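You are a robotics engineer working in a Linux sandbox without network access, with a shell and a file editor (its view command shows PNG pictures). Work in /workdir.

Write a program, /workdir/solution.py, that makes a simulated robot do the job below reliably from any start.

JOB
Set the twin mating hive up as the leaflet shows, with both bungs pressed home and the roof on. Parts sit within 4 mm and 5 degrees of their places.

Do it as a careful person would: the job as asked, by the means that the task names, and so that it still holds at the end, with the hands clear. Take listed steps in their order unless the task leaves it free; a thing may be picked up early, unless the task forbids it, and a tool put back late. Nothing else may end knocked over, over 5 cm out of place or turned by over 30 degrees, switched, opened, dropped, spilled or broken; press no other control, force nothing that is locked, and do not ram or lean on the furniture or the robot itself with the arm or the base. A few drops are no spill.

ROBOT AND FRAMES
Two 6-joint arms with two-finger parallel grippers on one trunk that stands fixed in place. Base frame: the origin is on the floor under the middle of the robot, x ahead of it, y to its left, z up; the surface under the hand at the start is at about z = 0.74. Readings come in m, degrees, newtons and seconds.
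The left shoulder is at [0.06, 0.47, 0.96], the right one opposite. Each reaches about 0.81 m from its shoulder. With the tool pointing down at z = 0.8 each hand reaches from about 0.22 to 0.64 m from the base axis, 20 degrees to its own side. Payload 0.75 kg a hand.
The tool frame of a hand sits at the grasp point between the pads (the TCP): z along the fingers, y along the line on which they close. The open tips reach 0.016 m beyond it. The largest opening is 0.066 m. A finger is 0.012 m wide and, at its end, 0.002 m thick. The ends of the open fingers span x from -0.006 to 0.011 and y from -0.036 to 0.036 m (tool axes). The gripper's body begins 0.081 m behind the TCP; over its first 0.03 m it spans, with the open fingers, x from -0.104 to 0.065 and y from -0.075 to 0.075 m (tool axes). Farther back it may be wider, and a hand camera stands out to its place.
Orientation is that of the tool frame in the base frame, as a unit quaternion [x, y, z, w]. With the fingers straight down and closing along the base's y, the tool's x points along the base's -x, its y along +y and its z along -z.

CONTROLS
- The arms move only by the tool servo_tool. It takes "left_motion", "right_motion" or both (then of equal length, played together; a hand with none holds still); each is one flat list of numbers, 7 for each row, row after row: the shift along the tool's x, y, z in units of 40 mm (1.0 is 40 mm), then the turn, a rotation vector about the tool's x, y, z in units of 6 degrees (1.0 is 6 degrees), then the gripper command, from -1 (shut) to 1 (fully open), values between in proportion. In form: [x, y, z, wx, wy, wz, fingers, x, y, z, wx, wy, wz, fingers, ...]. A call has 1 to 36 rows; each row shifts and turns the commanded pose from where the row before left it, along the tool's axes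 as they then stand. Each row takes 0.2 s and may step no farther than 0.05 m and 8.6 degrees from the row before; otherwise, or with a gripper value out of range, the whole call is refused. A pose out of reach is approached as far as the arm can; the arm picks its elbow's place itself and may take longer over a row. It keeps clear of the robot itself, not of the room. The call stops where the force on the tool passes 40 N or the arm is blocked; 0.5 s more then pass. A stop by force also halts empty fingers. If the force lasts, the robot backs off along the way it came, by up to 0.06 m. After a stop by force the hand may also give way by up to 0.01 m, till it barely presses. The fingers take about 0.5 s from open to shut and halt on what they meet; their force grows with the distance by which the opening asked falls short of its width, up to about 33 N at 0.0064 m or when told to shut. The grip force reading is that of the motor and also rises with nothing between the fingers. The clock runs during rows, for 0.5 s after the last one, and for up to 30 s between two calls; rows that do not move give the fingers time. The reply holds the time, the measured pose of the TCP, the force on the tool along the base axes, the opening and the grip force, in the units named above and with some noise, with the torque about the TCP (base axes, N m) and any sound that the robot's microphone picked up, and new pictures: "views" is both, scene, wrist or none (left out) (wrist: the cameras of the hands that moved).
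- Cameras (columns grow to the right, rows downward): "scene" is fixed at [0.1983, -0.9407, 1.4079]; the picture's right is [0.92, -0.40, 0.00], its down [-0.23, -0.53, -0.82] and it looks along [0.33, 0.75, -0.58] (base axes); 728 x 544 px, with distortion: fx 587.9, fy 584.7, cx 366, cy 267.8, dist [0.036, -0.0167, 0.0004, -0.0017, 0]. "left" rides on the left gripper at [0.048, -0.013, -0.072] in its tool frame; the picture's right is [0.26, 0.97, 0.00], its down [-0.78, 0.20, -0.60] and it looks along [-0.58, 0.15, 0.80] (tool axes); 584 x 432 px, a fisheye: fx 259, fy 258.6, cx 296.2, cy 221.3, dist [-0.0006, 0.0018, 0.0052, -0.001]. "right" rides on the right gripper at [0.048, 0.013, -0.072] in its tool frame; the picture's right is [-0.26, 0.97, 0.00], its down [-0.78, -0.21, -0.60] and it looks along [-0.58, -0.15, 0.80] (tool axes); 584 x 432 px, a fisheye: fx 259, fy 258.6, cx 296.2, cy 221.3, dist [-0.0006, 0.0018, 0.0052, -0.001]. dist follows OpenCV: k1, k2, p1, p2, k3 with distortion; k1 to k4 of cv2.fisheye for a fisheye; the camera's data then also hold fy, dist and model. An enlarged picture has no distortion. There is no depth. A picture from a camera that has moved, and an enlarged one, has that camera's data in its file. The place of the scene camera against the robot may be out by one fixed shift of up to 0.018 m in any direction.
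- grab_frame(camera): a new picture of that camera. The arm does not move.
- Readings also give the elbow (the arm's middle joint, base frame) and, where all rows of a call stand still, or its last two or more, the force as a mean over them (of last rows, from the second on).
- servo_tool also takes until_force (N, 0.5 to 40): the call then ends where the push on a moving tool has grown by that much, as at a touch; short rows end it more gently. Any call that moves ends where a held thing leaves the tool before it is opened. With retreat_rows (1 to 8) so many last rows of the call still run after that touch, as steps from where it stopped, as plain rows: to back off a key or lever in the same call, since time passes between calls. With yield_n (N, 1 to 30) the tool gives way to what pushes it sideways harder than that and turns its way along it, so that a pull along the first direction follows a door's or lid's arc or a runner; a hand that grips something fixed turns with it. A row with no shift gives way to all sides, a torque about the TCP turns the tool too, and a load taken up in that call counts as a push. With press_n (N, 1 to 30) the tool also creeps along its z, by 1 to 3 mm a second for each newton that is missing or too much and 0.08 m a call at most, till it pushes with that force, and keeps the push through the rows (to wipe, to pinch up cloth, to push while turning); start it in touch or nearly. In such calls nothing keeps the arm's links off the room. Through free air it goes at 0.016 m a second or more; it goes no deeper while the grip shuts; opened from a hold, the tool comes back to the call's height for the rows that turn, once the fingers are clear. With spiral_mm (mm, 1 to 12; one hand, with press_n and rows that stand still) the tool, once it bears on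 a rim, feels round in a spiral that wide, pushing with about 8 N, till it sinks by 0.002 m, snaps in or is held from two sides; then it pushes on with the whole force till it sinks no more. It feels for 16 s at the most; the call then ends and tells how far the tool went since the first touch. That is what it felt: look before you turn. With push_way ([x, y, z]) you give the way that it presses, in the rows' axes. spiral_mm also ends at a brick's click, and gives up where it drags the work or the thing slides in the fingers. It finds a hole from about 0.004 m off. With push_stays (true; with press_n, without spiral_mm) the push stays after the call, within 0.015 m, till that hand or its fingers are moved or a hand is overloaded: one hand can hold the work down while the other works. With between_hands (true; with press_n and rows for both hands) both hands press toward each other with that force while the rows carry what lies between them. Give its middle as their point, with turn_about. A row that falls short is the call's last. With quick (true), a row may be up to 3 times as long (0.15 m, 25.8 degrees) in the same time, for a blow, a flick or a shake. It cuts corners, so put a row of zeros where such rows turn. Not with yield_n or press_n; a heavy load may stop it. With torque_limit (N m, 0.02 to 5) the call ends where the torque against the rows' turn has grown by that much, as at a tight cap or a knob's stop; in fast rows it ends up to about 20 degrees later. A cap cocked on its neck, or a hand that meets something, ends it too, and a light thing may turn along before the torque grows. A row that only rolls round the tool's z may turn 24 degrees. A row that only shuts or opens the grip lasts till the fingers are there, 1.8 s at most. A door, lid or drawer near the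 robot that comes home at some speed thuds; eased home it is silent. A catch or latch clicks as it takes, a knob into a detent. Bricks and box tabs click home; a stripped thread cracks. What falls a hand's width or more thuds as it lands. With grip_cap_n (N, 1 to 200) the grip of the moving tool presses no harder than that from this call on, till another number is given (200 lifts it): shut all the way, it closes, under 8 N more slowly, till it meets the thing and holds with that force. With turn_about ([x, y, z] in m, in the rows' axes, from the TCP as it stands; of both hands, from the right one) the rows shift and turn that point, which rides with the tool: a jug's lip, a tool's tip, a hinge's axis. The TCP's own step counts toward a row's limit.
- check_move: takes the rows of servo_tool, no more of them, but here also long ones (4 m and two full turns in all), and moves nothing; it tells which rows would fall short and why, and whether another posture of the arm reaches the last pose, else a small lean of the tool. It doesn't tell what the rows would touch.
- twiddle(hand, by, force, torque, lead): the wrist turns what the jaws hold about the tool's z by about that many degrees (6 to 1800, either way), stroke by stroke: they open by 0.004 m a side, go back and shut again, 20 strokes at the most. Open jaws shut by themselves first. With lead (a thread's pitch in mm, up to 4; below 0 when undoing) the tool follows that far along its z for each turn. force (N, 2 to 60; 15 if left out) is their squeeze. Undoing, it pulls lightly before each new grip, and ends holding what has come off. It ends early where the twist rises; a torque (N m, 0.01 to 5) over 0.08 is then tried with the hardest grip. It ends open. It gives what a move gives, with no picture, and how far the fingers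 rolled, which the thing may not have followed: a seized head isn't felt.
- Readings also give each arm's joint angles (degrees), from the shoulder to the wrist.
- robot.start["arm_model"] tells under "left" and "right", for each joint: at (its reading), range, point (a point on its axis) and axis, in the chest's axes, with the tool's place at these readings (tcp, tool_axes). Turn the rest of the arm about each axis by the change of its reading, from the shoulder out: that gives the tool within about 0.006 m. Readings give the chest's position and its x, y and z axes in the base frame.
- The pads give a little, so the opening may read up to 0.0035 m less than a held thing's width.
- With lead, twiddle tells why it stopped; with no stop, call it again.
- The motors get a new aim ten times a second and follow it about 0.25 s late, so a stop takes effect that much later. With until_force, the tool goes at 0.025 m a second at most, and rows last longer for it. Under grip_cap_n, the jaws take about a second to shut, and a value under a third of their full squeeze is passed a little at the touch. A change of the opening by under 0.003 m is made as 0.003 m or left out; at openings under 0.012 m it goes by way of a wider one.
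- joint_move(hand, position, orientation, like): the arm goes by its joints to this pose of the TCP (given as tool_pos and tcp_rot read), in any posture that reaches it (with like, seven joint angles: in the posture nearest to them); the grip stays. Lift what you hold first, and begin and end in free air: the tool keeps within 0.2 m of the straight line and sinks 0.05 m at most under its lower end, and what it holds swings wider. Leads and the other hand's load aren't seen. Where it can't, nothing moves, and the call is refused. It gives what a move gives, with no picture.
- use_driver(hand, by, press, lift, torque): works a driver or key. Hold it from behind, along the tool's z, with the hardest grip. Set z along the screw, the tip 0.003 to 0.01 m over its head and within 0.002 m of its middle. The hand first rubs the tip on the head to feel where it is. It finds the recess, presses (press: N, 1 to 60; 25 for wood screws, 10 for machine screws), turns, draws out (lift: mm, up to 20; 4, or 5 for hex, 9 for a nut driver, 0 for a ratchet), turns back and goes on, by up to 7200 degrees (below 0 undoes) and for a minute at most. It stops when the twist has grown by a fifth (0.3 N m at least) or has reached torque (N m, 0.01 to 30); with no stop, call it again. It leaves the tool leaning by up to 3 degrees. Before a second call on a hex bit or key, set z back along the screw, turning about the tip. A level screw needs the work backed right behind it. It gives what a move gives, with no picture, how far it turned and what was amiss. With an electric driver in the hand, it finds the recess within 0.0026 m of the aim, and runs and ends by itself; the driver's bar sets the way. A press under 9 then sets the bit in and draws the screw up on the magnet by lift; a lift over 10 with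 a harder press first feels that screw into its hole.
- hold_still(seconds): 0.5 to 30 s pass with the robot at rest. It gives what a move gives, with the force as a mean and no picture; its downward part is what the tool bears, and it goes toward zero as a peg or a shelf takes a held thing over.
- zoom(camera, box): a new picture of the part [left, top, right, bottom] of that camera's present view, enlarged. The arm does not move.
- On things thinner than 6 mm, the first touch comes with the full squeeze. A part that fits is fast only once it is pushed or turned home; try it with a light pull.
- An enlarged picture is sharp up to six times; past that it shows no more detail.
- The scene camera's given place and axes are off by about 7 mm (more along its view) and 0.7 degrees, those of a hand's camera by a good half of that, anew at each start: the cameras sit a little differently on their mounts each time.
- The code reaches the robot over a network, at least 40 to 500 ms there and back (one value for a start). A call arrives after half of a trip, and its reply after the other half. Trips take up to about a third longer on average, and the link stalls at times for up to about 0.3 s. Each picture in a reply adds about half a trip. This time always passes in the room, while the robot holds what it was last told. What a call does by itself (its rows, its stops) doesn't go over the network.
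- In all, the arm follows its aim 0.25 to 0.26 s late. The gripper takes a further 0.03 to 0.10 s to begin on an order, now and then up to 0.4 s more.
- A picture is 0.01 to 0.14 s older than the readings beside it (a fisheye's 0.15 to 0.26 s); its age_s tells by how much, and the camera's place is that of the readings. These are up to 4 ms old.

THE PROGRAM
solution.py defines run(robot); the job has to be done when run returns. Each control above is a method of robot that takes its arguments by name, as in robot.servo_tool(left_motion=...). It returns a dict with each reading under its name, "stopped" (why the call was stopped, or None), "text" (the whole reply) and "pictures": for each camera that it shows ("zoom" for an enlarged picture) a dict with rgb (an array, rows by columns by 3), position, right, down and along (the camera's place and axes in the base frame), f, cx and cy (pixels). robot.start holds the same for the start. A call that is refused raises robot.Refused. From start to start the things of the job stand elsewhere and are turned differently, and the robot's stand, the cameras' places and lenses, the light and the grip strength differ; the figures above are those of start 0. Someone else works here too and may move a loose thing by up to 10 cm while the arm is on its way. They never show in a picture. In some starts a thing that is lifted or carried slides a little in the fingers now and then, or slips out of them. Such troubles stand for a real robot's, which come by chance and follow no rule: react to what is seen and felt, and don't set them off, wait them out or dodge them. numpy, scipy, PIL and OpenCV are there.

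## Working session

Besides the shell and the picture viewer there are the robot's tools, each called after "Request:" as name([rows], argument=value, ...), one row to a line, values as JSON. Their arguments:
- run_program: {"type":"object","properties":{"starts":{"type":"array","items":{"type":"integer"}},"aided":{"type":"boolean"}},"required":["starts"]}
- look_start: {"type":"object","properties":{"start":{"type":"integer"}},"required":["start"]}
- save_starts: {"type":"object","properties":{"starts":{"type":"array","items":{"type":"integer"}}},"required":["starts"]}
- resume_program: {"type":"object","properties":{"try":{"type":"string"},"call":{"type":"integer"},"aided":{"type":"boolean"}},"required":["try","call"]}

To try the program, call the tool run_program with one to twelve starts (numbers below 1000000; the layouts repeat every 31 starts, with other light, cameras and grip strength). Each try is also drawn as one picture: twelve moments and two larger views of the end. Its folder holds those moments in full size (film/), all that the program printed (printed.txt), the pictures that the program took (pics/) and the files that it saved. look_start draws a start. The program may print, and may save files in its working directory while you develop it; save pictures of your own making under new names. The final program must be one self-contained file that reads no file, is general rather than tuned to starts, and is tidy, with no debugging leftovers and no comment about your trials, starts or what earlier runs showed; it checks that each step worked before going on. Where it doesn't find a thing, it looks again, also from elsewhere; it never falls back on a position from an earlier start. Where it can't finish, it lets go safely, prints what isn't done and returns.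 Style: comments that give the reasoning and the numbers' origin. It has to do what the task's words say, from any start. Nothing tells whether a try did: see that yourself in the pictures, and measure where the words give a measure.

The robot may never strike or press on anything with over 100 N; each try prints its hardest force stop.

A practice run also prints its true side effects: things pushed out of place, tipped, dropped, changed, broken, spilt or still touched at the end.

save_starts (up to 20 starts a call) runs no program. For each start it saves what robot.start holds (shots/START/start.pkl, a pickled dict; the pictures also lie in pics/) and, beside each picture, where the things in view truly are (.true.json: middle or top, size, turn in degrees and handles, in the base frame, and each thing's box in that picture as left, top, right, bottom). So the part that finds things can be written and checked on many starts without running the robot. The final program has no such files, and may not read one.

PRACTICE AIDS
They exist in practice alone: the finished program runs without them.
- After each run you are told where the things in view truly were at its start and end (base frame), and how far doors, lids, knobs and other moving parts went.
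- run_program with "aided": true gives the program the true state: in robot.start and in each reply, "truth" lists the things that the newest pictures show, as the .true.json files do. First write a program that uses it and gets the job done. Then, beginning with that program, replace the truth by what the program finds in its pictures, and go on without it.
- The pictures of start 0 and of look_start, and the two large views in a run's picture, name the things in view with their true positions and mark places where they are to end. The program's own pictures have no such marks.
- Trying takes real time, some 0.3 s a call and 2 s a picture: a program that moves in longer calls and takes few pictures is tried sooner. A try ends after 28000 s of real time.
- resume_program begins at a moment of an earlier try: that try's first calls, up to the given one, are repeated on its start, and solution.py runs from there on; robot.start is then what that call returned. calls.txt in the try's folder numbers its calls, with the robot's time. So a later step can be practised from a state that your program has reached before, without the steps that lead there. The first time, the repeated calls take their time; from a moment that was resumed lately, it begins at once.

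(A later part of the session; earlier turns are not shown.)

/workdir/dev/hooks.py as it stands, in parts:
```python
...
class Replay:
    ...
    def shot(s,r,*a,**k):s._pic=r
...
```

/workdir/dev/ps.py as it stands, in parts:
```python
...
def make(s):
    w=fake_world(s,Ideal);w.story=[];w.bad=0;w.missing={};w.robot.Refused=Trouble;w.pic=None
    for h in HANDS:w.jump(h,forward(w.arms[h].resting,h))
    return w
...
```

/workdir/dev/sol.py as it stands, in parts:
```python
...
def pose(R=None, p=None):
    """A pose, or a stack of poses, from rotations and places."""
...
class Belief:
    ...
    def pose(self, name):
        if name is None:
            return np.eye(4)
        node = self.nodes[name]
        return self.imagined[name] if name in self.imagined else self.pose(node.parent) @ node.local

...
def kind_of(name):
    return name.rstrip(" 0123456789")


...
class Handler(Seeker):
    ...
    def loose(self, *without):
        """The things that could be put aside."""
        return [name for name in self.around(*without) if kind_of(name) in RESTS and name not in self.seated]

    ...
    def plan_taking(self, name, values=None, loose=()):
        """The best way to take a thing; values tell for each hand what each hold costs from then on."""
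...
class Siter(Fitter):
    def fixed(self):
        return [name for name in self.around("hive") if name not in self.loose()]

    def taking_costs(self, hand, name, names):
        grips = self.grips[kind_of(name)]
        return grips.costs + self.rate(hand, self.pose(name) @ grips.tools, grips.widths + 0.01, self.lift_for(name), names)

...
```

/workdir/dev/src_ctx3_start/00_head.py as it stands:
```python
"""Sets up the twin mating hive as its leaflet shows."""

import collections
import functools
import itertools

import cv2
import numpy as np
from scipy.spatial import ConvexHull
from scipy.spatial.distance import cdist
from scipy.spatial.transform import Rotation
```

View /workdir/v/a.png

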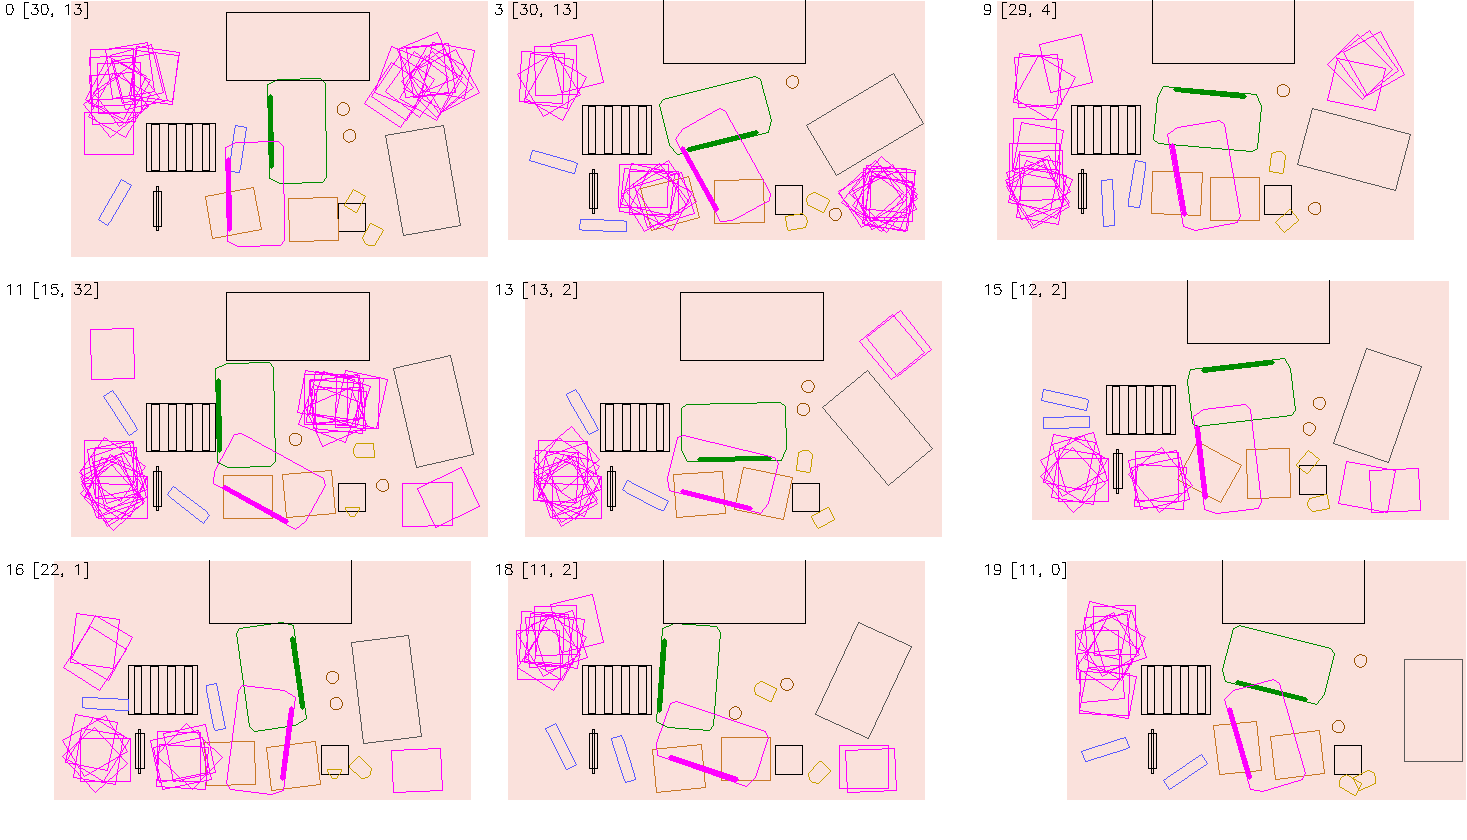

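```bash
cd /workdir/dev && cat > t19.py <<'E'
from ps import *
r=shot(0)[0]
for j in r['arm_model']['right']['joints'] if 'joints' in r['arm_model']['right'] else []:print(j['range'],end=' ')
print()
for s in range(20):
    w=make(s);o=[]
    for n in w.loose():
        c=w.plan_taking(n,None,w.loose(n));
        if c.cost>6:
            g=w.grips[kind_of(n)]
            free=min(w.taking_costs(h,n,[]).min() for h in HANDS);nohive=min(w.taking_costs(h,n,w.fixed()).min() for h in HANDS)
            o.append(f'{n} {f1(w.pose(n)[:2,3],2)} cost {c.cost:.0f} nohive {nohive:.0f} alone {free:.0f};')
    print(s,f1(shot(s)[0]['chest position'],3),*o,flush=True)
E
OMP_NUM_THREADS=1 python t19.py
```

```text
0 (0.000 0.000 0.960) bung 2 (0.64 -0.28) cost inf nohive 1 alone 1;
1 (0.000 0.000 0.960)
2 (0.000 -0.000 0.960) slide 2 (0.66 -0.40) cost 9 nohive inf alone inf;
3 (0.000 -0.000 0.960) bung 2 (0.72 -0.17) cost inf nohive inf alone inf;
4 (-0.000 -0.000 0.960)
5 (-0.000 0.000 0.960) slide 2 (0.72 -0.09) cost inf nohive inf alone inf;
6 (-0.000 0.000 0.960)
7 (-0.000 0.000 0.960) slide 2 (0.69 -0.18) cost inf nohive inf alone inf; bung 1 (0.61 -0.24) cost inf nohive 1 alone 1;
8 (-0.000 0.000 0.960) slide 2 (0.63 -0.09) cost 20 nohive inf alone inf; bung 2 (0.71 -0.23) cost 8 nohive 7 alone 4;
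9 (-0.000 0.000 0.960) bung 2 (0.69 -0.17) cost inf nohive inf alone inf;
10 (-0.000 -0.000 0.960) bung 1 (0.70 0.16) cost inf nohive inf alone inf;
11 (0.000 0.000 0.960)
12 (0.000 -0.000 0.960)
13 (0.000 -0.000 0.960)
14 (0.000 -0.000 0.960)
15 (0.000 0.000 0.960)
16 (-0.000 -0.000 0.960)
17 (-0.000 0.000 0.960) bung 1 (0.62 -0.18) cost inf nohive 1 alone 1;
18 (-0.000 -0.000 0.960)
19 (0.000 0.000 0.960)
```

```bash
cd /workdir && ls && wc -l src/*.py && cat build.py && ls dev runs
```

```text
build.py
dev
dump.py
mont.py
pics
runs
shots
solution.py
src
start0
v
    14 src/00_head.py
    95 src/10_geometry.py
   203 src/20_shapes.py
   124 src/30_arms.py
   130 src/35_grips.py
    93 src/40_belief.py
   231 src/50_vision.py
   159 src/60_world.py
   163 src/62_search.py
   150 src/64_looking.py
   223 src/70_motion.py
    78 src/75_seeking.py
   299 src/80_handling.py
   210 src/85_fitting.py
   166 src/88_siting.py
   109 src/90_job.py
  2447 total
import glob,sys
src=''.join(open(f).read() for f in sorted(glob.glob('/workdir/src/*.py')))
open('/workdir/dev/sol.py','w').write(src)
if len(sys.argv)>1 and sys.argv[1]=='final': open('/workdir/solution.py','w').write(src)
dev:
__pycache__
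cz.py
dims.py
f1.py
f2.py
f3.py
fing.py
fw.py
hooks.py
j1.py
j2.py
j3.py
j4.py
kin0.py
m1.pkl
m1.py
m2.py
ov.py
planes.py
ps.py
rect.py
replay.py
rp.py
run_parts.py
sol.py
src_ctx3_start
t1.pkl
t1.py
t10.py
t11.py
t12.py
t13.py
t14.py
t15.py
t16.py
t17.py
t18.py
t19.py
t2.py
t3.pkl
t3.py
t4.py
t5.py
t6.py
t7.py
t8.py
t8b.txt
t9.py
util.py
views.pkl
vt.py

runs:
002_start1
003_start0
004_start1
005_start0
005_start12
005_start3
005_start8
006_start12
006_start8
007_start8
008_start1
009_start13
009_start8
010_start0
010_start12
010_start15
010_start18
010_start3
010_start9
011_start1
012_start1
013_start0
013_start12
013_start16
013_start6
014_start10
015_start10
016_start10
016_start8
017_start13
017_start8
018_start12
018_start13
019_start13
020_start13
```

```bash
cd /workdir && cat src/00_head.py src/10_geometry.py src/20_shapes.py
```

```text
"""Sets up the twin mating hive as its leaflet shows."""

import collections
import contextlib
import functools
import itertools

import cv2
import numpy as np
from scipy.sparse import csr_matrix
from scipy.sparse.csgraph import dijkstra
from scipy.spatial import ConvexHull
from scipy.spatial.distance import cdist
from scipy.spatial.transform import Rotation


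# ---------------------------------------------------------------------------------------------
# Rigid motions.  A pose is a 4 x 4 matrix; a small motion is (shift, rotation vector).
# ---------------------------------------------------------------------------------------------

MM = 0.001
DEG = np.pi / 180
UP = np.array([0.0, 0.0, 1.0])


def unit(v):
    v = np.asarray(v, float)
    return v / np.maximum(np.linalg.norm(v, axis=-1, keepdims=True), 1e-12)


def pose(R=None, p=None):
    """A pose, or a stack of poses, from rotations and places."""
    R = np.eye(3) if R is None else np.asarray(R, float)
    p = np.zeros(3) if p is None else np.asarray(p, float)
    M = np.zeros(np.broadcast_shapes(R.shape[:-2], p.shape[:-1]) + (4, 4))
    M[..., :3, :3], M[..., :3, 3], M[..., 3, 3] = R, p, 1
    return M


def turn(axis, angle):
    """Rotation(s) about the x (0), y (1) or z (2) axis."""
    c, s = np.cos(angle), np.sin(angle)
    R = np.zeros(np.shape(angle) + (3, 3))
    i, j = (axis + 1) % 3, (axis + 2) % 3
    R[..., axis, axis], R[..., i, i], R[..., j, j], R[..., i, j], R[..., j, i] = 1, c, c, -s, s
    return R


def shift(x=0.0, y=0.0, z=0.0):
    return pose(p=(x, y, z))


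def standing(x, y, z, yaw):
    """The pose of an upright thing."""
    return pose(turn(2, yaw), np.stack(np.broadcast_arrays(x, y, z), -1))


HALF_TURN = standing(0, 0, 0, np.pi)


def yaw_of(M):
    return np.arctan2(M[..., 1, 0], M[..., 0, 0])


def wrap(angle):
    return (angle + np.pi) % (2 * np.pi) - np.pi


def inverse(M):
    R = np.swapaxes(M[..., :3, :3], -1, -2)
    return pose(R, -(R @ M[..., :3, 3:])[..., 0])


def apply(M, points):
    return points @ np.swapaxes(M[..., :3, :3], -1, -2) + M[..., None, :3, 3].reshape(
        M.shape[:-2] + (1,) * (np.ndim(points) > 1) + (3,))


def motion(d):
    """The pose that a shift and a rotation vector describe."""
    d = np.asarray(d, float)
    return pose(Rotation.from_rotvec(d[..., 3:]).as_matrix(), d[..., :3])


def difference(A, B):
    """The motion, in A's own axes, that takes A to B."""
    D = inverse(A) @ B
    return np.concatenate([D[..., :3, 3], Rotation.from_matrix(D[..., :3, :3]).as_rotvec()], -1)


def gap(A, B):
    """Distance and angle between two poses."""
    d = difference(A, B)
    return np.linalg.norm(d[..., :3], axis=-1), np.linalg.norm(d[..., 3:], axis=-1)


def blend(A, B, fractions):
    """Poses on the straight way from A to B."""
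    return A @ motion(np.outer(fractions, difference(A, B)))


def skew(v):
    return np.cross(np.eye(3), v)


def adjoint(M):
    """Turns a small motion in M's own axes into the same motion in the base frame."""
    R = M[:3, :3]
    return np.block([[R, skew(M[:3, 3]) @ R], [np.zeros((3, 3)), R]])


# ---------------------------------------------------------------------------------------------
# The things' shapes, as unions of convex pieces.  All sizes are in mm; they were measured by
# fitting the pieces' edges to enlarged pictures taken from several sides.
# ---------------------------------------------------------------------------------------------

TABLE_Z = 0.74
# The bench's edges shift against the robot by some centimetres; it surely covers this much.
SURE_BENCH = np.array([[0.26, -0.6], [0.92, 0.52]])
BENCH, GREEN, WOOD, BROWN, CORK, WAX, WHITE, YELLOW, SLATE, METAL, DARK, OTHER, BLUE = range(13)


def block(x0, x1, y0, y1, z0, z1, paint, bevel=(0, 0)):
    """A box; bevel takes so much off its top at x0 and at x1, and twice as much off its sides."""
    side = [(x0, z0), (x1, z0), (x0, z1 - 2 * bevel[0]), (x0 + bevel[0], z1),
            (x1, z1 - 2 * bevel[1]), (x1 - bevel[1], z1)]
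    return prism(side, y0, y1, paint)


def prism(outline, y0, y1, paint):
    """A convex outline in x and z, drawn out along y."""
    return [(np.array([(x, y, z) for x, z in outline for y in (y0, y1)], float), paint)]


def drum(rings, paint, sides=24):
    """A round piece from its (radius, height) rings."""
    angles = np.arange(sides) * 2 * np.pi / sides
    return [(np.array([(r * np.cos(a), r * np.sin(a), z) for r, z in rings for a in angles]), paint)]


def mirrored(pieces, axes):
    """The pieces together with their mirror images along the named axes."""
    for axis in axes:
        flip = np.where(np.arange(3) == "xyz".index(axis), -1, 1)
        pieces = pieces + [(corners * flip, paint) for corners, paint in pieces]
    return pieces


def shifted(pieces, x=0, y=0, z=0):
    return [(corners + [x, y, z], paint) for corners, paint in pieces]


class Shape:
    """Convex pieces, prepared for ray casting, for edge matching and for distance queries."""

    def __init__(self, pieces, solid=None, edges=None):
        planes, owner, paints, spans = [], [], [], []
        for index, (corners, paint) in enumerate(pieces):
            hull = ConvexHull(corners)
            faces = hull.equations[np.unique(hull.equations.round(4) + 0.0, axis=0, return_index=True)[1]]
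            corners = corners[hull.vertices]
            on = abs(corners @ faces[:, :3].T + faces[:, 3]) < 1e-3
            # Two corners that share two faces span an edge.
            spans += [sorted((tuple(corners[i]), tuple(corners[j])))
                      for i, j in zip(*np.nonzero(np.triu(on.astype(int) @ on.T >= 2, 1)))]
            planes.append(faces)
            owner += [index] * len(faces)
            paints += [paint] * len(faces)
        planes = np.vstack(planes)
        self.normals, self.offsets = planes[:, :3], -planes[:, 3] * MM
        self.owner, self.paints = np.array(owner), np.array(paints)
        self.starts = np.flatnonzero(np.diff(self.owner, prepend=-1))

        # Every edge gets a point each millimetre; those buried between pieces can never be seen.
        points, tangents = [np.zeros((0, 3))], [np.zeros((0, 3))]
        for a, b in np.array(spans if edges is None else edges):
            count = max(1, round(np.linalg.norm(b - a)))
            points.append(a + np.outer((np.arange(count) + 0.5) / count, b - a))
            tangents.append(np.tile(unit(b - a), (count, 1)))
        points, tangents = np.vstack(points), np.vstack(tangents)
        across = unit(np.cross(tangents, [0.48, 0.6, 0.64]))
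        ring = [np.cos(a) * across + np.sin(a) * np.cross(tangents, across) for a in np.arange(8) * np.pi / 4]
        exposed = ~np.all([self.contains((points + 0.2 * d) * MM) for d in ring], axis=0)
        keep = np.sort(np.unique(points[exposed].round(1), axis=0, return_index=True)[1])
        self.points, self.tangents = points[exposed][keep] * MM, tangents[exposed][keep]
        # Golden-ratio ranks: the points below any rank lie evenly along every edge.
        self.ranks = np.arange(len(keep)) * 0.6180339887 % 1

        # Probes, some 20 mm apart along the edges, stand for the thing where it may bump into others.
        probes = [np.linspace(a, b, 2 + int(np.linalg.norm(b - a) / 20)) for a, b in np.array(spans)]
        self.probes = np.unique(np.vstack(probes).round(1), axis=0) * MM

        # Samples lie inside the pieces, the more in one the larger it is.
        rng, sizes = np.random.default_rng(0), np.array([ConvexHull(corners).area for corners, _ in pieces])
        self.samples = np.array([rng.dirichlet(np.full(len(pieces[i][0]), 2 / len(pieces[i][0]))) @ pieces[i][0] * MM
                                 for i in rng.choice(len(pieces), 80, p=sizes / sizes.sum())])

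        self.pieces = pieces
        every = np.vstack([corners for corners, _ in pieces]) * MM
        hull = ConvexHull(every)
        self.hull = every[hull.vertices]
        # The ways in which it may lie: one for each facet of its hull, likelier the larger the facet.
        a, b, c = np.swapaxes(every[hull.simplices], 0, 1)
        self.rest_odds = np.linalg.norm(np.cross(b - a, c - a), axis=1) / (2 * hull.area)
        level = unit(b - a)
        self.rests = np.stack([level, np.cross(level, hull.equations[:, :3]), -hull.equations[:, :3]], 1)
        self.low, self.high = every.min(0), every.max(0)
        self.centre, self.radius = (self.low + self.high) / 2, np.linalg.norm(self.high - self.low) / 2
        self.corners = np.array(list(itertools.product(*zip(self.low, self.high))))
        solid = [corners * MM for corners, _ in solid or pieces]
        self.box_middles = np.array([(c.max(0) + c.min(0)) / 2 for c in solid], np.float32)
        self.box_halves = np.array([(c.max(0) - c.min(0)) / 2 for c in solid], np.float32)

    def contains(self, points):
        outside = points @ self.normals.T - self.offsets
        return (np.maximum.reduceat(outside, self.starts, axis=1) < 0).any(1)

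    def cast(self, origin, rays):
        """Inverse distance (0 for a miss) and face of the first hit of rays from one origin.

        The inverse distance to a plane is linear in the ray, so one product gives them all: a
        ray is inside a piece behind its last front plane and before its first back plane.
        """
        room = self.offsets - self.normals @ origin
        room[abs(room) < 1e-9] = 1e-9
        front = room < 0
        seen = np.add.reduceat(front, self.starts)[self.owner] > 0
        slopes = (self.normals / room[:, None]).astype(np.float32)
        rays = rays.astype(np.float32).T
        faces, backs = np.flatnonzero(front), np.flatnonzero(~front & seen)
        if not len(faces):
            return np.zeros(rays.shape[1]), np.zeros(rays.shape[1], int)
        first = np.flatnonzero(np.diff(self.owner[faces], prepend=-1))
        back_first = np.flatnonzero(np.diff(self.owner[backs], prepend=-1))
        entries, exits = slopes[faces] @ rays, slopes[backs] @ rays
        best, face = np.zeros(rays.shape[1], np.float32), np.zeros(rays.shape[1], int)
        for a, b, c, d in zip(first, [*first[1:], len(faces)], back_first, [*back_first[1:], len(backs)]):
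            enter = entries[a:b].min(0)
            hit = np.flatnonzero((enter > best) & (enter > exits[c:d].max(0)))
            best[hit], face[hit] = enter[hit], faces[a + entries[a:b, hit].argmin(0)]
        return best, face

    def distance(self, points):
        """Distance of points from the thing's solid boxes; negative inside."""
        best = np.full(len(points), np.inf, np.float32)
        points = np.ascontiguousarray(points.T, np.float32)
        for middle, half in zip(self.box_middles, self.box_halves):
            beyond = abs(points - middle[:, None]) - half[:, None]
            outside = np.sqrt((np.maximum(beyond, 0) ** 2).sum(0))
            np.minimum(best, outside + np.minimum(beyond.max(0), 0), out=best)
        return best


# The hive's frame: x along its length, the front with the entrances towards -y, z = 0 below.
FRAME_SLOTS, FEEDER_SLOTS = (-59, -24, 24, 59), (-95.5, 95.5)
ENTRANCES, COVER_PLACES = (-60, 60), (-62.5, 62.5)
FLOOR, LEDGE, RIM = 10, 102, 115
# Things that come on a stand are looked for together with it.
GROUPS = {"full rack": [("rack", (0, 0, 0))] + [("frame", (0, y, 14)) for y in (-72, -24, 24, 72)],
          "standing divider": [("divider stand", (0, 0, 0)), ("divider", (0, 0, 8))]}


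def make_shapes():
    runner = block(21, 26, -76, -72, FLOOR, 42, METAL) + block(16, 26, -78.5, -76, FLOOR, 42, METAL)
    liner = (block(3.5, 134, 60, 67, FLOOR, LEDGE, WOOD) + block(111.5, 134, 60, 67, LEDGE, RIM, WOOD, (2, 0))
             + sum((block(a, b, 60, 67, LEDGE, RIM, WOOD, (2, 2))
                    for a, b in ((3.5, 12), (36, 47), (71, 79.5))), []))
    floor = block(-134, 134, -92, 72, 0, FLOOR, GREEN)
    ends = mirrored(block(122, 134, -60, 60, FLOOR, RIM, GREEN) + block(134, 149, -60, 60, 86, 100, GREEN), "x")
    hive = Shape(
        floor + ends + mirrored(liner, "xy") + mirrored(shifted(mirrored(runner, "x"), ENTRANCES[1]), "x")
        + mirrored(block(-134, 134, 67, 72, FLOOR, RIM, GREEN) + block(-3.5, 3.5, 64, 67, FLOOR, RIM, WOOD), "y"),
        floor + ends + mirrored(block(-134, 134, 60, 72, FLOOR, RIM, GREEN), "y")
        + mirrored(shifted(mirrored(block(16, 26, -78.5, -72, FLOOR, 42, METAL), "x"), ENTRANCES[1]), "x"))

    top_bar = block(-66, 66, -11, 11, 83, 90, WOOD)
    frame = Shape(top_bar + block(-46, 46, -7, 7, 0, 6, WOOD) + block(-46, 46, -0.8, 0.8, 6, 83, WAX)
                  + mirrored(block(46, 52, -9, 9, 0, 83, WOOD), "x"))

    lugs = mirrored(block(52, 66, -15, 15, 73, 80, WHITE), "x")
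    feeder = Shape(lugs + block(-52, 52, -16, 16, 0, 2.5, WHITE) + mirrored(block(-52, 52, 13.5, 16, 2.5, 80, WHITE), "y")
                   + mirrored(block(49.5, 52, -13.5, 13.5, 2.5, 80, WHITE), "x"),
                   lugs + block(-52, 52, -16, 16, 0, 80, WHITE))

    # The slide's back lies in y = 0; its tab stands out towards -y.
    tab = block(-6, 6, -23.3, -3, 37, 55, YELLOW)
    slide = Shape(tab + block(-20, 20, -3, 0, 26, 55, YELLOW)
                  + mirrored(prism([(13, 0), (18, 0), (20, 2), (20, 26), (13, 26)], -3, 0, YELLOW), "x")
                  + sum((block(-13, 13, -3, 0, z, z + 3.1, YELLOW) for z in (4.3, 11.55, 18.8)), []),
                  tab + block(-20, 20, -3, 0, 0, 55, YELLOW))

    board = block(-61.2, 61.2, -70.5, 70.5, 4.5, 10, WOOD) + mirrored(
        block(40, 52, -50, 50, 10, 23.5, WOOD) + block(48.5, 56.5, -58, 58, 0, 4.5, WOOD), "x")
    shapes = {
        "hive": hive, "frame": frame, "feeder": feeder, "slide": slide,
        "divider": Shape(block(-63.5, 63.5, -3, 3, 0, 104, BROWN)),
        "cover": Shape(board + drum([(12.5, 9.9), (12.5, 10.05)], BROWN), board),
        "bung": Shape(drum([(11.5, 0), (12, 6)], CORK) + drum([(17.5, 6), (17.5, 19)], CORK)),
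        "roof": Shape(block(-145, 145, -83, 83, 0, 46, GREEN) + block(-145, 145, -83, 83, 46, 47, SLATE)
                      + block(-60, 60, -10, 10, 47, 69, WOOD)),
        "rack": Shape(block(-69, 69, -98, 98, 0, 8, BROWN) + mirrored(block(56, 68, 74, 90, 8, 84, BROWN), "xy")
                      + mirrored(block(56, 68, -90, 90, 84, 97, BROWN), "x")),
        "divider stand": Shape(block(-50, 50, -12, 12, 0, 8, BROWN) + mirrored(block(-35, 35, 3.5, 11.5, 8, 28.5, BROWN), "y")),
        "slide stand": Shape(block(-41, 41, -39, 39, 0, 8, BROWN) + mirrored(
            block(19, 28, -22, 22, 8, 28.5, BROWN) + block(32.5, 41, -22, 22, 8, 28.5, BROWN), "x")),
        "leaflet": Shape(prism([(0, 2), (150, 266), (153, 264), (4, 2)], -203, 203, WHITE) + block(0, 195, -203, 203, 0, 2, WHITE),
                         sum((block(15 * i, 195, -203, 203, 0, 26.6 * (i + 1), WHITE) for i in range(10)), [])),
        "flask": Shape(drum([(38, 0), (38, 190), (32, 204)], BLUE) + drum([(33, 204), (33, 258)], DARK)),
    }
    for whole, parts in GROUPS.items():
        shapes[whole] = Shape(sum((shifted(shapes[kind].pieces, *place) for kind, place in parts), []))
    return shapes
```

```bash
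cd /workdir && cat src/30_arms.py src/35_grips.py
```

```text
# ---------------------------------------------------------------------------------------------
# The arms.  Lengths and ranges are those of robot.start["arm_model"]; the six angles here are
# waist, shoulder, elbow, forearm roll, wrist bend and wrist roll, with the same signs on both
# sides.  The hand's sizes come from its description and from its outline in the pictures.
# ---------------------------------------------------------------------------------------------

HANDS = ("left", "right")
SIDE = {"left": -1, "right": 1}
OTHER_HAND = {"left": "right", "right": "left"}
UPPER_ARM, FOREARM, HAND_LENGTH = np.array([0.05955, 0, 0.3]), 0.3, 0.1997
JOINT_AXES = (2, 1, 1, 2, 1, 2)
# The elbow stays clear of the stretched arm and the wrist clear of the straight one: at both the
# robot cannot follow small steps.
LOWEST, HIGHEST = np.radians([-150, -95, 30, -165, 10, -168]), np.radians([150, 66, 165, 165, 120, 168])
FULL_OPENING = 0.066
PINCH = np.array([4.6, 0, 12.0]) * MM       # the middle of the fingertips' pads, in the tool frame


def shoulder(hand):
    return np.array([0.06, -0.47 * SIDE[hand], 0.96])


def links(angles, hand):
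    """The frames behind each of the six joints and, last, the tool's."""
    angles = np.asarray(angles, float)
    steps = (shoulder(hand), np.zeros(3), UPPER_ARM, FOREARM * UP, np.zeros(3), np.zeros(3))
    frames, M = [], np.eye(4)
    for joint, step in enumerate(steps):
        M = M @ pose(turn(JOINT_AXES[joint], angles[..., joint]), step)
        frames.append(M)
    return frames + [M @ shift(z=HAND_LENGTH)]


def forward(angles, hand):
    return links(angles, hand)[-1]


def solve(tool, hand):
    """Joint angles for tool poses: elbow up, wrist bent downwards.  Too far a pose gives a straight arm."""
    wrist = tool[..., :3, 3] - tool[..., :3, 2] * HAND_LENGTH - shoulder(hand)
    upper, crook = np.linalg.norm(UPPER_ARM), np.arctan2(UPPER_ARM[0], UPPER_ARM[2])
    bend = np.arccos(np.clip(((wrist ** 2).sum(-1) - upper ** 2 - FOREARM ** 2) / (2 * upper * FOREARM), -1, 1))
    waist = np.arctan2(wrist[..., 1], wrist[..., 0])
    lean = (np.arctan2(np.hypot(wrist[..., 0], wrist[..., 1]), wrist[..., 2])
            - np.arctan2(FOREARM * np.sin(bend), upper + FOREARM * np.cos(bend)) - crook)
    W = np.swapaxes(turn(2, waist) @ turn(1, lean + bend + crook), -1, -2) @ tool[..., :3, :3]
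    return np.stack([waist, lean, bend + crook, np.arctan2(W[..., 1, 2], W[..., 0, 2]),
                     np.arccos(np.clip(W[..., 2, 2], -1, 1)), np.arctan2(W[..., 2, 1], -W[..., 2, 0])], -1)


def jacobian(angles, hand):
    """The tool's small motion, in its own axes, for a small turn of each joint."""
    frames = links(angles, hand)
    back = inverse(frames[-1])
    return np.stack([adjoint(back @ M)[:, 3 + axis] for M, axis in zip(frames, JOINT_AXES)], 1)


def make_robot_shapes():
    """A finger has y = 0 at its pad and grows outwards.  Only its three measured outlines are matched."""
    a, b, c, e = np.array([(9.69, 0.25, 15.52), (-0.37, -0.11, 14.68), (-19.62, 5.12, -40), (15.5, 14.61, -15)])
    blade = [(np.array([a, b, c, e, (9, 2, 14), (-0.4, 2, 14), (-19.6, 25, -40), (17, 6, -40), (17, 25, -40)]), DARK)]
    knuckle = block(-20, 19, 6, 36, -75, -24, DARK)
    steps = block(-3, 11, 0, 5, 7, 15.5, DARK) + block(-7, 13, 0, 9, -3, 7, DARK) + block(-14, 17, 0, 18, -24, -3, DARK)
    shapes = {}
    for side in (-1, 1):
        flip = np.array([1, side, 1])
        outlines = [(p * flip, (p + (q - p) * share) * flip) for p, q, share in ((a, b, 1), (b, c, 0.7), (a, e, 0.8))]
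        shapes[side] = Shape(*([(corners * flip, paint) for corners, paint in part + knuckle] for part in (blade, steps)),
                             edges=outlines)
    shapes["palm"] = Shape(block(-35, 35, -77, 77, -105, -75, DARK) + block(-106, -30, -25, 25, -140, -81, DARK)
                           + block(-38, 38, -38, 38, -235, -105, DARK), edges=[])
    shapes["camera"] = Shape(prism([(40, -70), (56, -66), (68, -82), (60, -100), (35, -100)], -28, 28, DARK), edges=[])
    shapes["forearm"] = Shape(block(-28, 28, -40, 40, -320, 10, DARK), edges=[])
    shapes["upper arm"] = Shape(block(-28, 28, -45, 45, 0, 325, DARK) + block(28, 80, -45, 45, 270, 325, DARK)
                                + block(-60, 60, -65, 65, -60, 50, DARK), edges=[])
    return shapes


def strain(angles):
    """How awkward postures are: 0 well inside the joints' ranges, some units near their ends, infinite beyond."""
    room = np.minimum(angles - LOWEST, HIGHEST - angles)
    cost = (np.maximum(1 - room / (18 * DEG), 0) ** 2).sum(-1) * 3
    # The wrist keeps off the arm's own pedestal.
    reach = (UPPER_ARM[0] * np.cos(angles[..., 1]) + UPPER_ARM[2] * np.sin(angles[..., 1])
             + FOREARM * np.sin(angles[..., 1] + angles[..., 2]))
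    return np.where((room > 0).all(-1) & (reach > 0.17), cost, np.inf)


FAR = 0.03      # clearance beyond this is not told apart


def clearances(frames, probes, obstacles):
    """For the bench and each obstacle, and for each of a stack of poses: how far the probes stay off.

    Each probe has x, y, z and a margin of its own.
    """
    points = apply(frames, probes[:, :3]).astype(np.float32)
    rooms = [(np.minimum(points[..., 2] - TABLE_Z, FAR) - probes[:, 3]).min(-1)]
    for shape, M in obstacles:
        local = (points - M[:3, 3].astype(np.float32)) @ M[:3, :3].astype(np.float32)
        near = ((local > shape.low - FAR) & (local < shape.high + FAR)).all(-1)
        room = np.full(near.shape, FAR, np.float32)
        room[near] = np.minimum(shape.distance(local[near]), FAR)
        rooms.append((room - probes[:, 3]).min(-1))
    return np.array(rooms)


def clearance(frames, probes, obstacles):
    return clearances(frames, probes, obstacles).min(0)


# Seen from above, a thing is told by how far it reaches in each of these directions.
COMPASS = turn(2, np.arange(144) * np.pi / 72)[:, :, 0].astype(np.float32)


def footprint(points):
    return (points.astype(np.float32) @ COMPASS.T).max(-2)


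def ground_gap(a, b):
    """The gap between two footprints; negative where they overlap."""
    return -(a + np.roll(b, len(COMPASS) // 2, -1)).min(-1)


# ---------------------------------------------------------------------------------------------
# The ways to hold each thing, and the places where the things belong.
# ---------------------------------------------------------------------------------------------

def hand_probes(parts, opening):
    """Points on the hand with their margins, which grow away from the fingertips: its turn is less sure than their place."""
    points = np.vstack([parts[side].probes + [0, side * opening / 2, 0] for side in (-1, 1)]
                       + [parts["palm"].probes, parts["camera"].probes])
    return np.c_[points, 0.03 * np.linalg.norm(points - PINCH, axis=1)]


def row_of(xs, ys, zs):
    return list(itertools.product(xs, ys, zs))


def both_signs(*values):
    return sorted({sign * value for value in values for sign in (-1, 1)})


X_AXIS, Y_AXIS, Z_AXIS = np.eye(3)
# For each kind: pinch points, closing axis and width (mm), and whether the hold is fit for setting
# the thing in its place.  The other holds serve to pick it up and hand it over.
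PINCHES = {
    "divider": [(row_of(both_signs(0, 18, 36), [0], [96]), Y_AXIS, 6, True),
                (row_of(both_signs(52), [0], [45, 75]) + row_of(both_signs(0, 36), [0], [10]), Y_AXIS, 6, False)],
    "feeder": [(row_of(both_signs(0, 15, 30, 40), [0], [75.5]), Y_AXIS, 32, True),
               (row_of(both_signs(42), [0], [20, 45]), Y_AXIS, 32, False),
               (row_of(both_signs(60), both_signs(8), [76.5]), Z_AXIS, 7, False)],
    "frame": [(row_of(both_signs(0, 14, 28, 38), [0], [86.5]), Y_AXIS, 22, True),
              (row_of(both_signs(49), [0], [20, 55]), Y_AXIS, 18, False),
              (row_of(both_signs(59), both_signs(5), [86.5]) + row_of([0], both_signs(7.5), [86.5]), Z_AXIS, 7, False)],
    "slide": [([(0, -14, 47)], X_AXIS, 12, True),
              (row_of([0], [-1.5], [14, 30, 46]), X_AXIS, 40, False),
              (row_of(both_signs(15), [-1.5], [31, 46]), Y_AXIS, 3, False),
              ([(0, -16, 46)], Z_AXIS, 18, False)],
    "cover": [(row_of(both_signs(46), both_signs(0, 20, 38), [17.5]), X_AXIS, 12, True)],
    "bung": [([(0, 0, 13.5)], turn(2, angle * DEG) @ X_AXIS, 35, True) for angle in range(0, 180, 15)],
    "roof": [(row_of(both_signs(0, 15), [0], [57]), Y_AXIS, 20, True)],
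    "hive": [(row_of(both_signs(20, 55, 90), both_signs(66), [92]), Y_AXIS, 12, True),
             (row_of(both_signs(128), both_signs(0, 35), [105]), X_AXIS, 12, True)],
}


# The hand as balls: centre, radius, and whether the ball goes along with a finger.
HAND_BALLS = np.array([(x * MM, side * y * MM, z * MM, radius * MM, on_finger) for x, y, z, radius, on_finger in (
    (4, 6, 8, 8, 1), (1, 12, -12, 14, 1), (0, 24, -48, 25, 1), (0, 45, -92, 38, 0), (-70, 0, -110, 38, 0),
    (52, 0, -83, 32, 0), (0, 0, -150, 45, 0)) for side in ((-1, 1) if y else (1,))])


class Grips:
    """All holds of one kind of thing, as tool poses in the thing's frame."""

    def __init__(self, kind, shape, parts):
        tools, widths, fit = [], [], []
        for pinches, axis, width, for_setting in PINCHES[kind]:
            down = -Z_AXIS if axis[2] == 0 else X_AXIS
            frames = [np.array([np.cross(y, down), y, down]).T @ turn(1, np.arange(0, 360, 7.5) * DEG) for y in (axis, -axis)]
            found = (pose(np.vstack(frames), np.array(pinches)[:, None] * MM) @ pose(p=-PINCH)).reshape(-1, 4, 4)
            # The open hand must get there without touching the thing itself.
            probes = hand_probes(parts, (width + 5) * MM)
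            found = found[np.minimum(*(clearances(found @ shift(z=-back), probes, [(shape, np.eye(4))])[1]
                                       for back in (0, 0.02))) > 0]
            tools += list(found)
            widths += [width * MM] * len(found)
            fit += [for_setting] * len(found)
        self.tools, self.widths, self.fit = np.array(tools), np.array(widths), np.array(fit)
        # A thing turns in the fingers the more easily the farther to one side its weight hangs.
        self.costs = np.linalg.norm((apply(self.tools, PINCH) - shape.centre)[:, :2], axis=1) / 0.04
        self.probes = hand_probes(parts, self.widths.max())

    def off_bench(self, M):
        """Which holds keep the hand off the bench while the thing lies at M."""
        return clearance(M @ self.tools, self.probes, []) > 2 * MM

    def beside(self, tools, widths):
        """For other holds of the same thing: the room between a hand there and one at each of these holds."""
        def balls(tools, widths):
            centres = HAND_BALLS[:, :3] + np.sign(HAND_BALLS[:, :3] * Y_AXIS) * (HAND_BALLS[:, 4] * widths[:, None] / 2)[..., None]
            return np.swapaxes(centres @ np.swapaxes(tools[:, :3, :3], 1, 2) + tools[:, None, :3, 3], 0, 1).astype(np.float32)

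        room = np.full((len(tools), len(self.tools)), FAR, np.float32)
        for (a, radius_a), (b, radius_b) in itertools.product(zip(balls(tools, widths), HAND_BALLS[:, 3]),
                                                              zip(balls(self.tools, self.widths), HAND_BALLS[:, 3])):
            np.minimum(room, cdist(a, b) - radius_a - radius_b, out=room)
        # The two arms come from opposite sides.
        return np.where(tools[:, :3, 2] @ self.tools[:, :3, 2].T < 0.2, room, -FAR)

    def passing_costs(self):
        return passing_cost(self.beside(self.tools, self.widths))


def passing_cost(room):
    return np.where(room > 6 * MM, 8 + ((FAR - room) / (10 * MM)) ** 2, np.inf)


def seat(x, y, z, yaw_deg):
    return standing(x * MM, y * MM, z * MM, yaw_deg * DEG)


# Each part's places in the hive's frame, in the leaflet's order.
SEATS = {
    "divider": [seat(0, 0, FLOOR, 90)],
    "feeder": [seat(x, 0, LEDGE - 73, 90) for x in FEEDER_SLOTS],
    "frame": [seat(x, 0, LEDGE - 83, 90) for x in FRAME_SLOTS],
    "slide": [seat(x, -72.5, FLOOR, 0) for x in ENTRANCES],
    "cover": [seat(x, 0, RIM - 4.5, 0) for x in COVER_PLACES],
    "bung": [seat(x, 0, RIM - 0.5, 0) for x in COVER_PLACES],
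    "roof": [seat(0, 0, 100, 0)],
}
# How far over its seat a part is clear of the hive.
HOVER = {"divider": 0.118, "feeder": 0.097, "frame": 0.107, "slide": 0.042, "cover": 0.03, "bung": 0.03, "roof": 0.05}


# How the things that can be put aside lie on the bench, as turns about their x axes in degrees: a
# slide rests on its back or on its tab.  Frames and the divider stay in their stands until needed.
RESTS = {"feeder": (0,), "slide": (-90, 64), "cover": (0,), "bung": (0,), "roof": (0,)}


def lying(shape, R, x=0.0, y=0.0):
    """The pose(s) of a thing that touches the bench in an attitude."""
    return pose(R, np.stack(np.broadcast_arrays(x, y, TABLE_Z - (R[..., 2, :] @ shape.hull.T).min(-1)), -1))


def likenesses(kind):
    """The turns after which a thing looks the same."""
    count = {"slide": 1, "hive": 1, "bung": 24}.get(kind, 2)
    return standing(0, 0, 0, np.arange(count) * 2 * np.pi / count)
```

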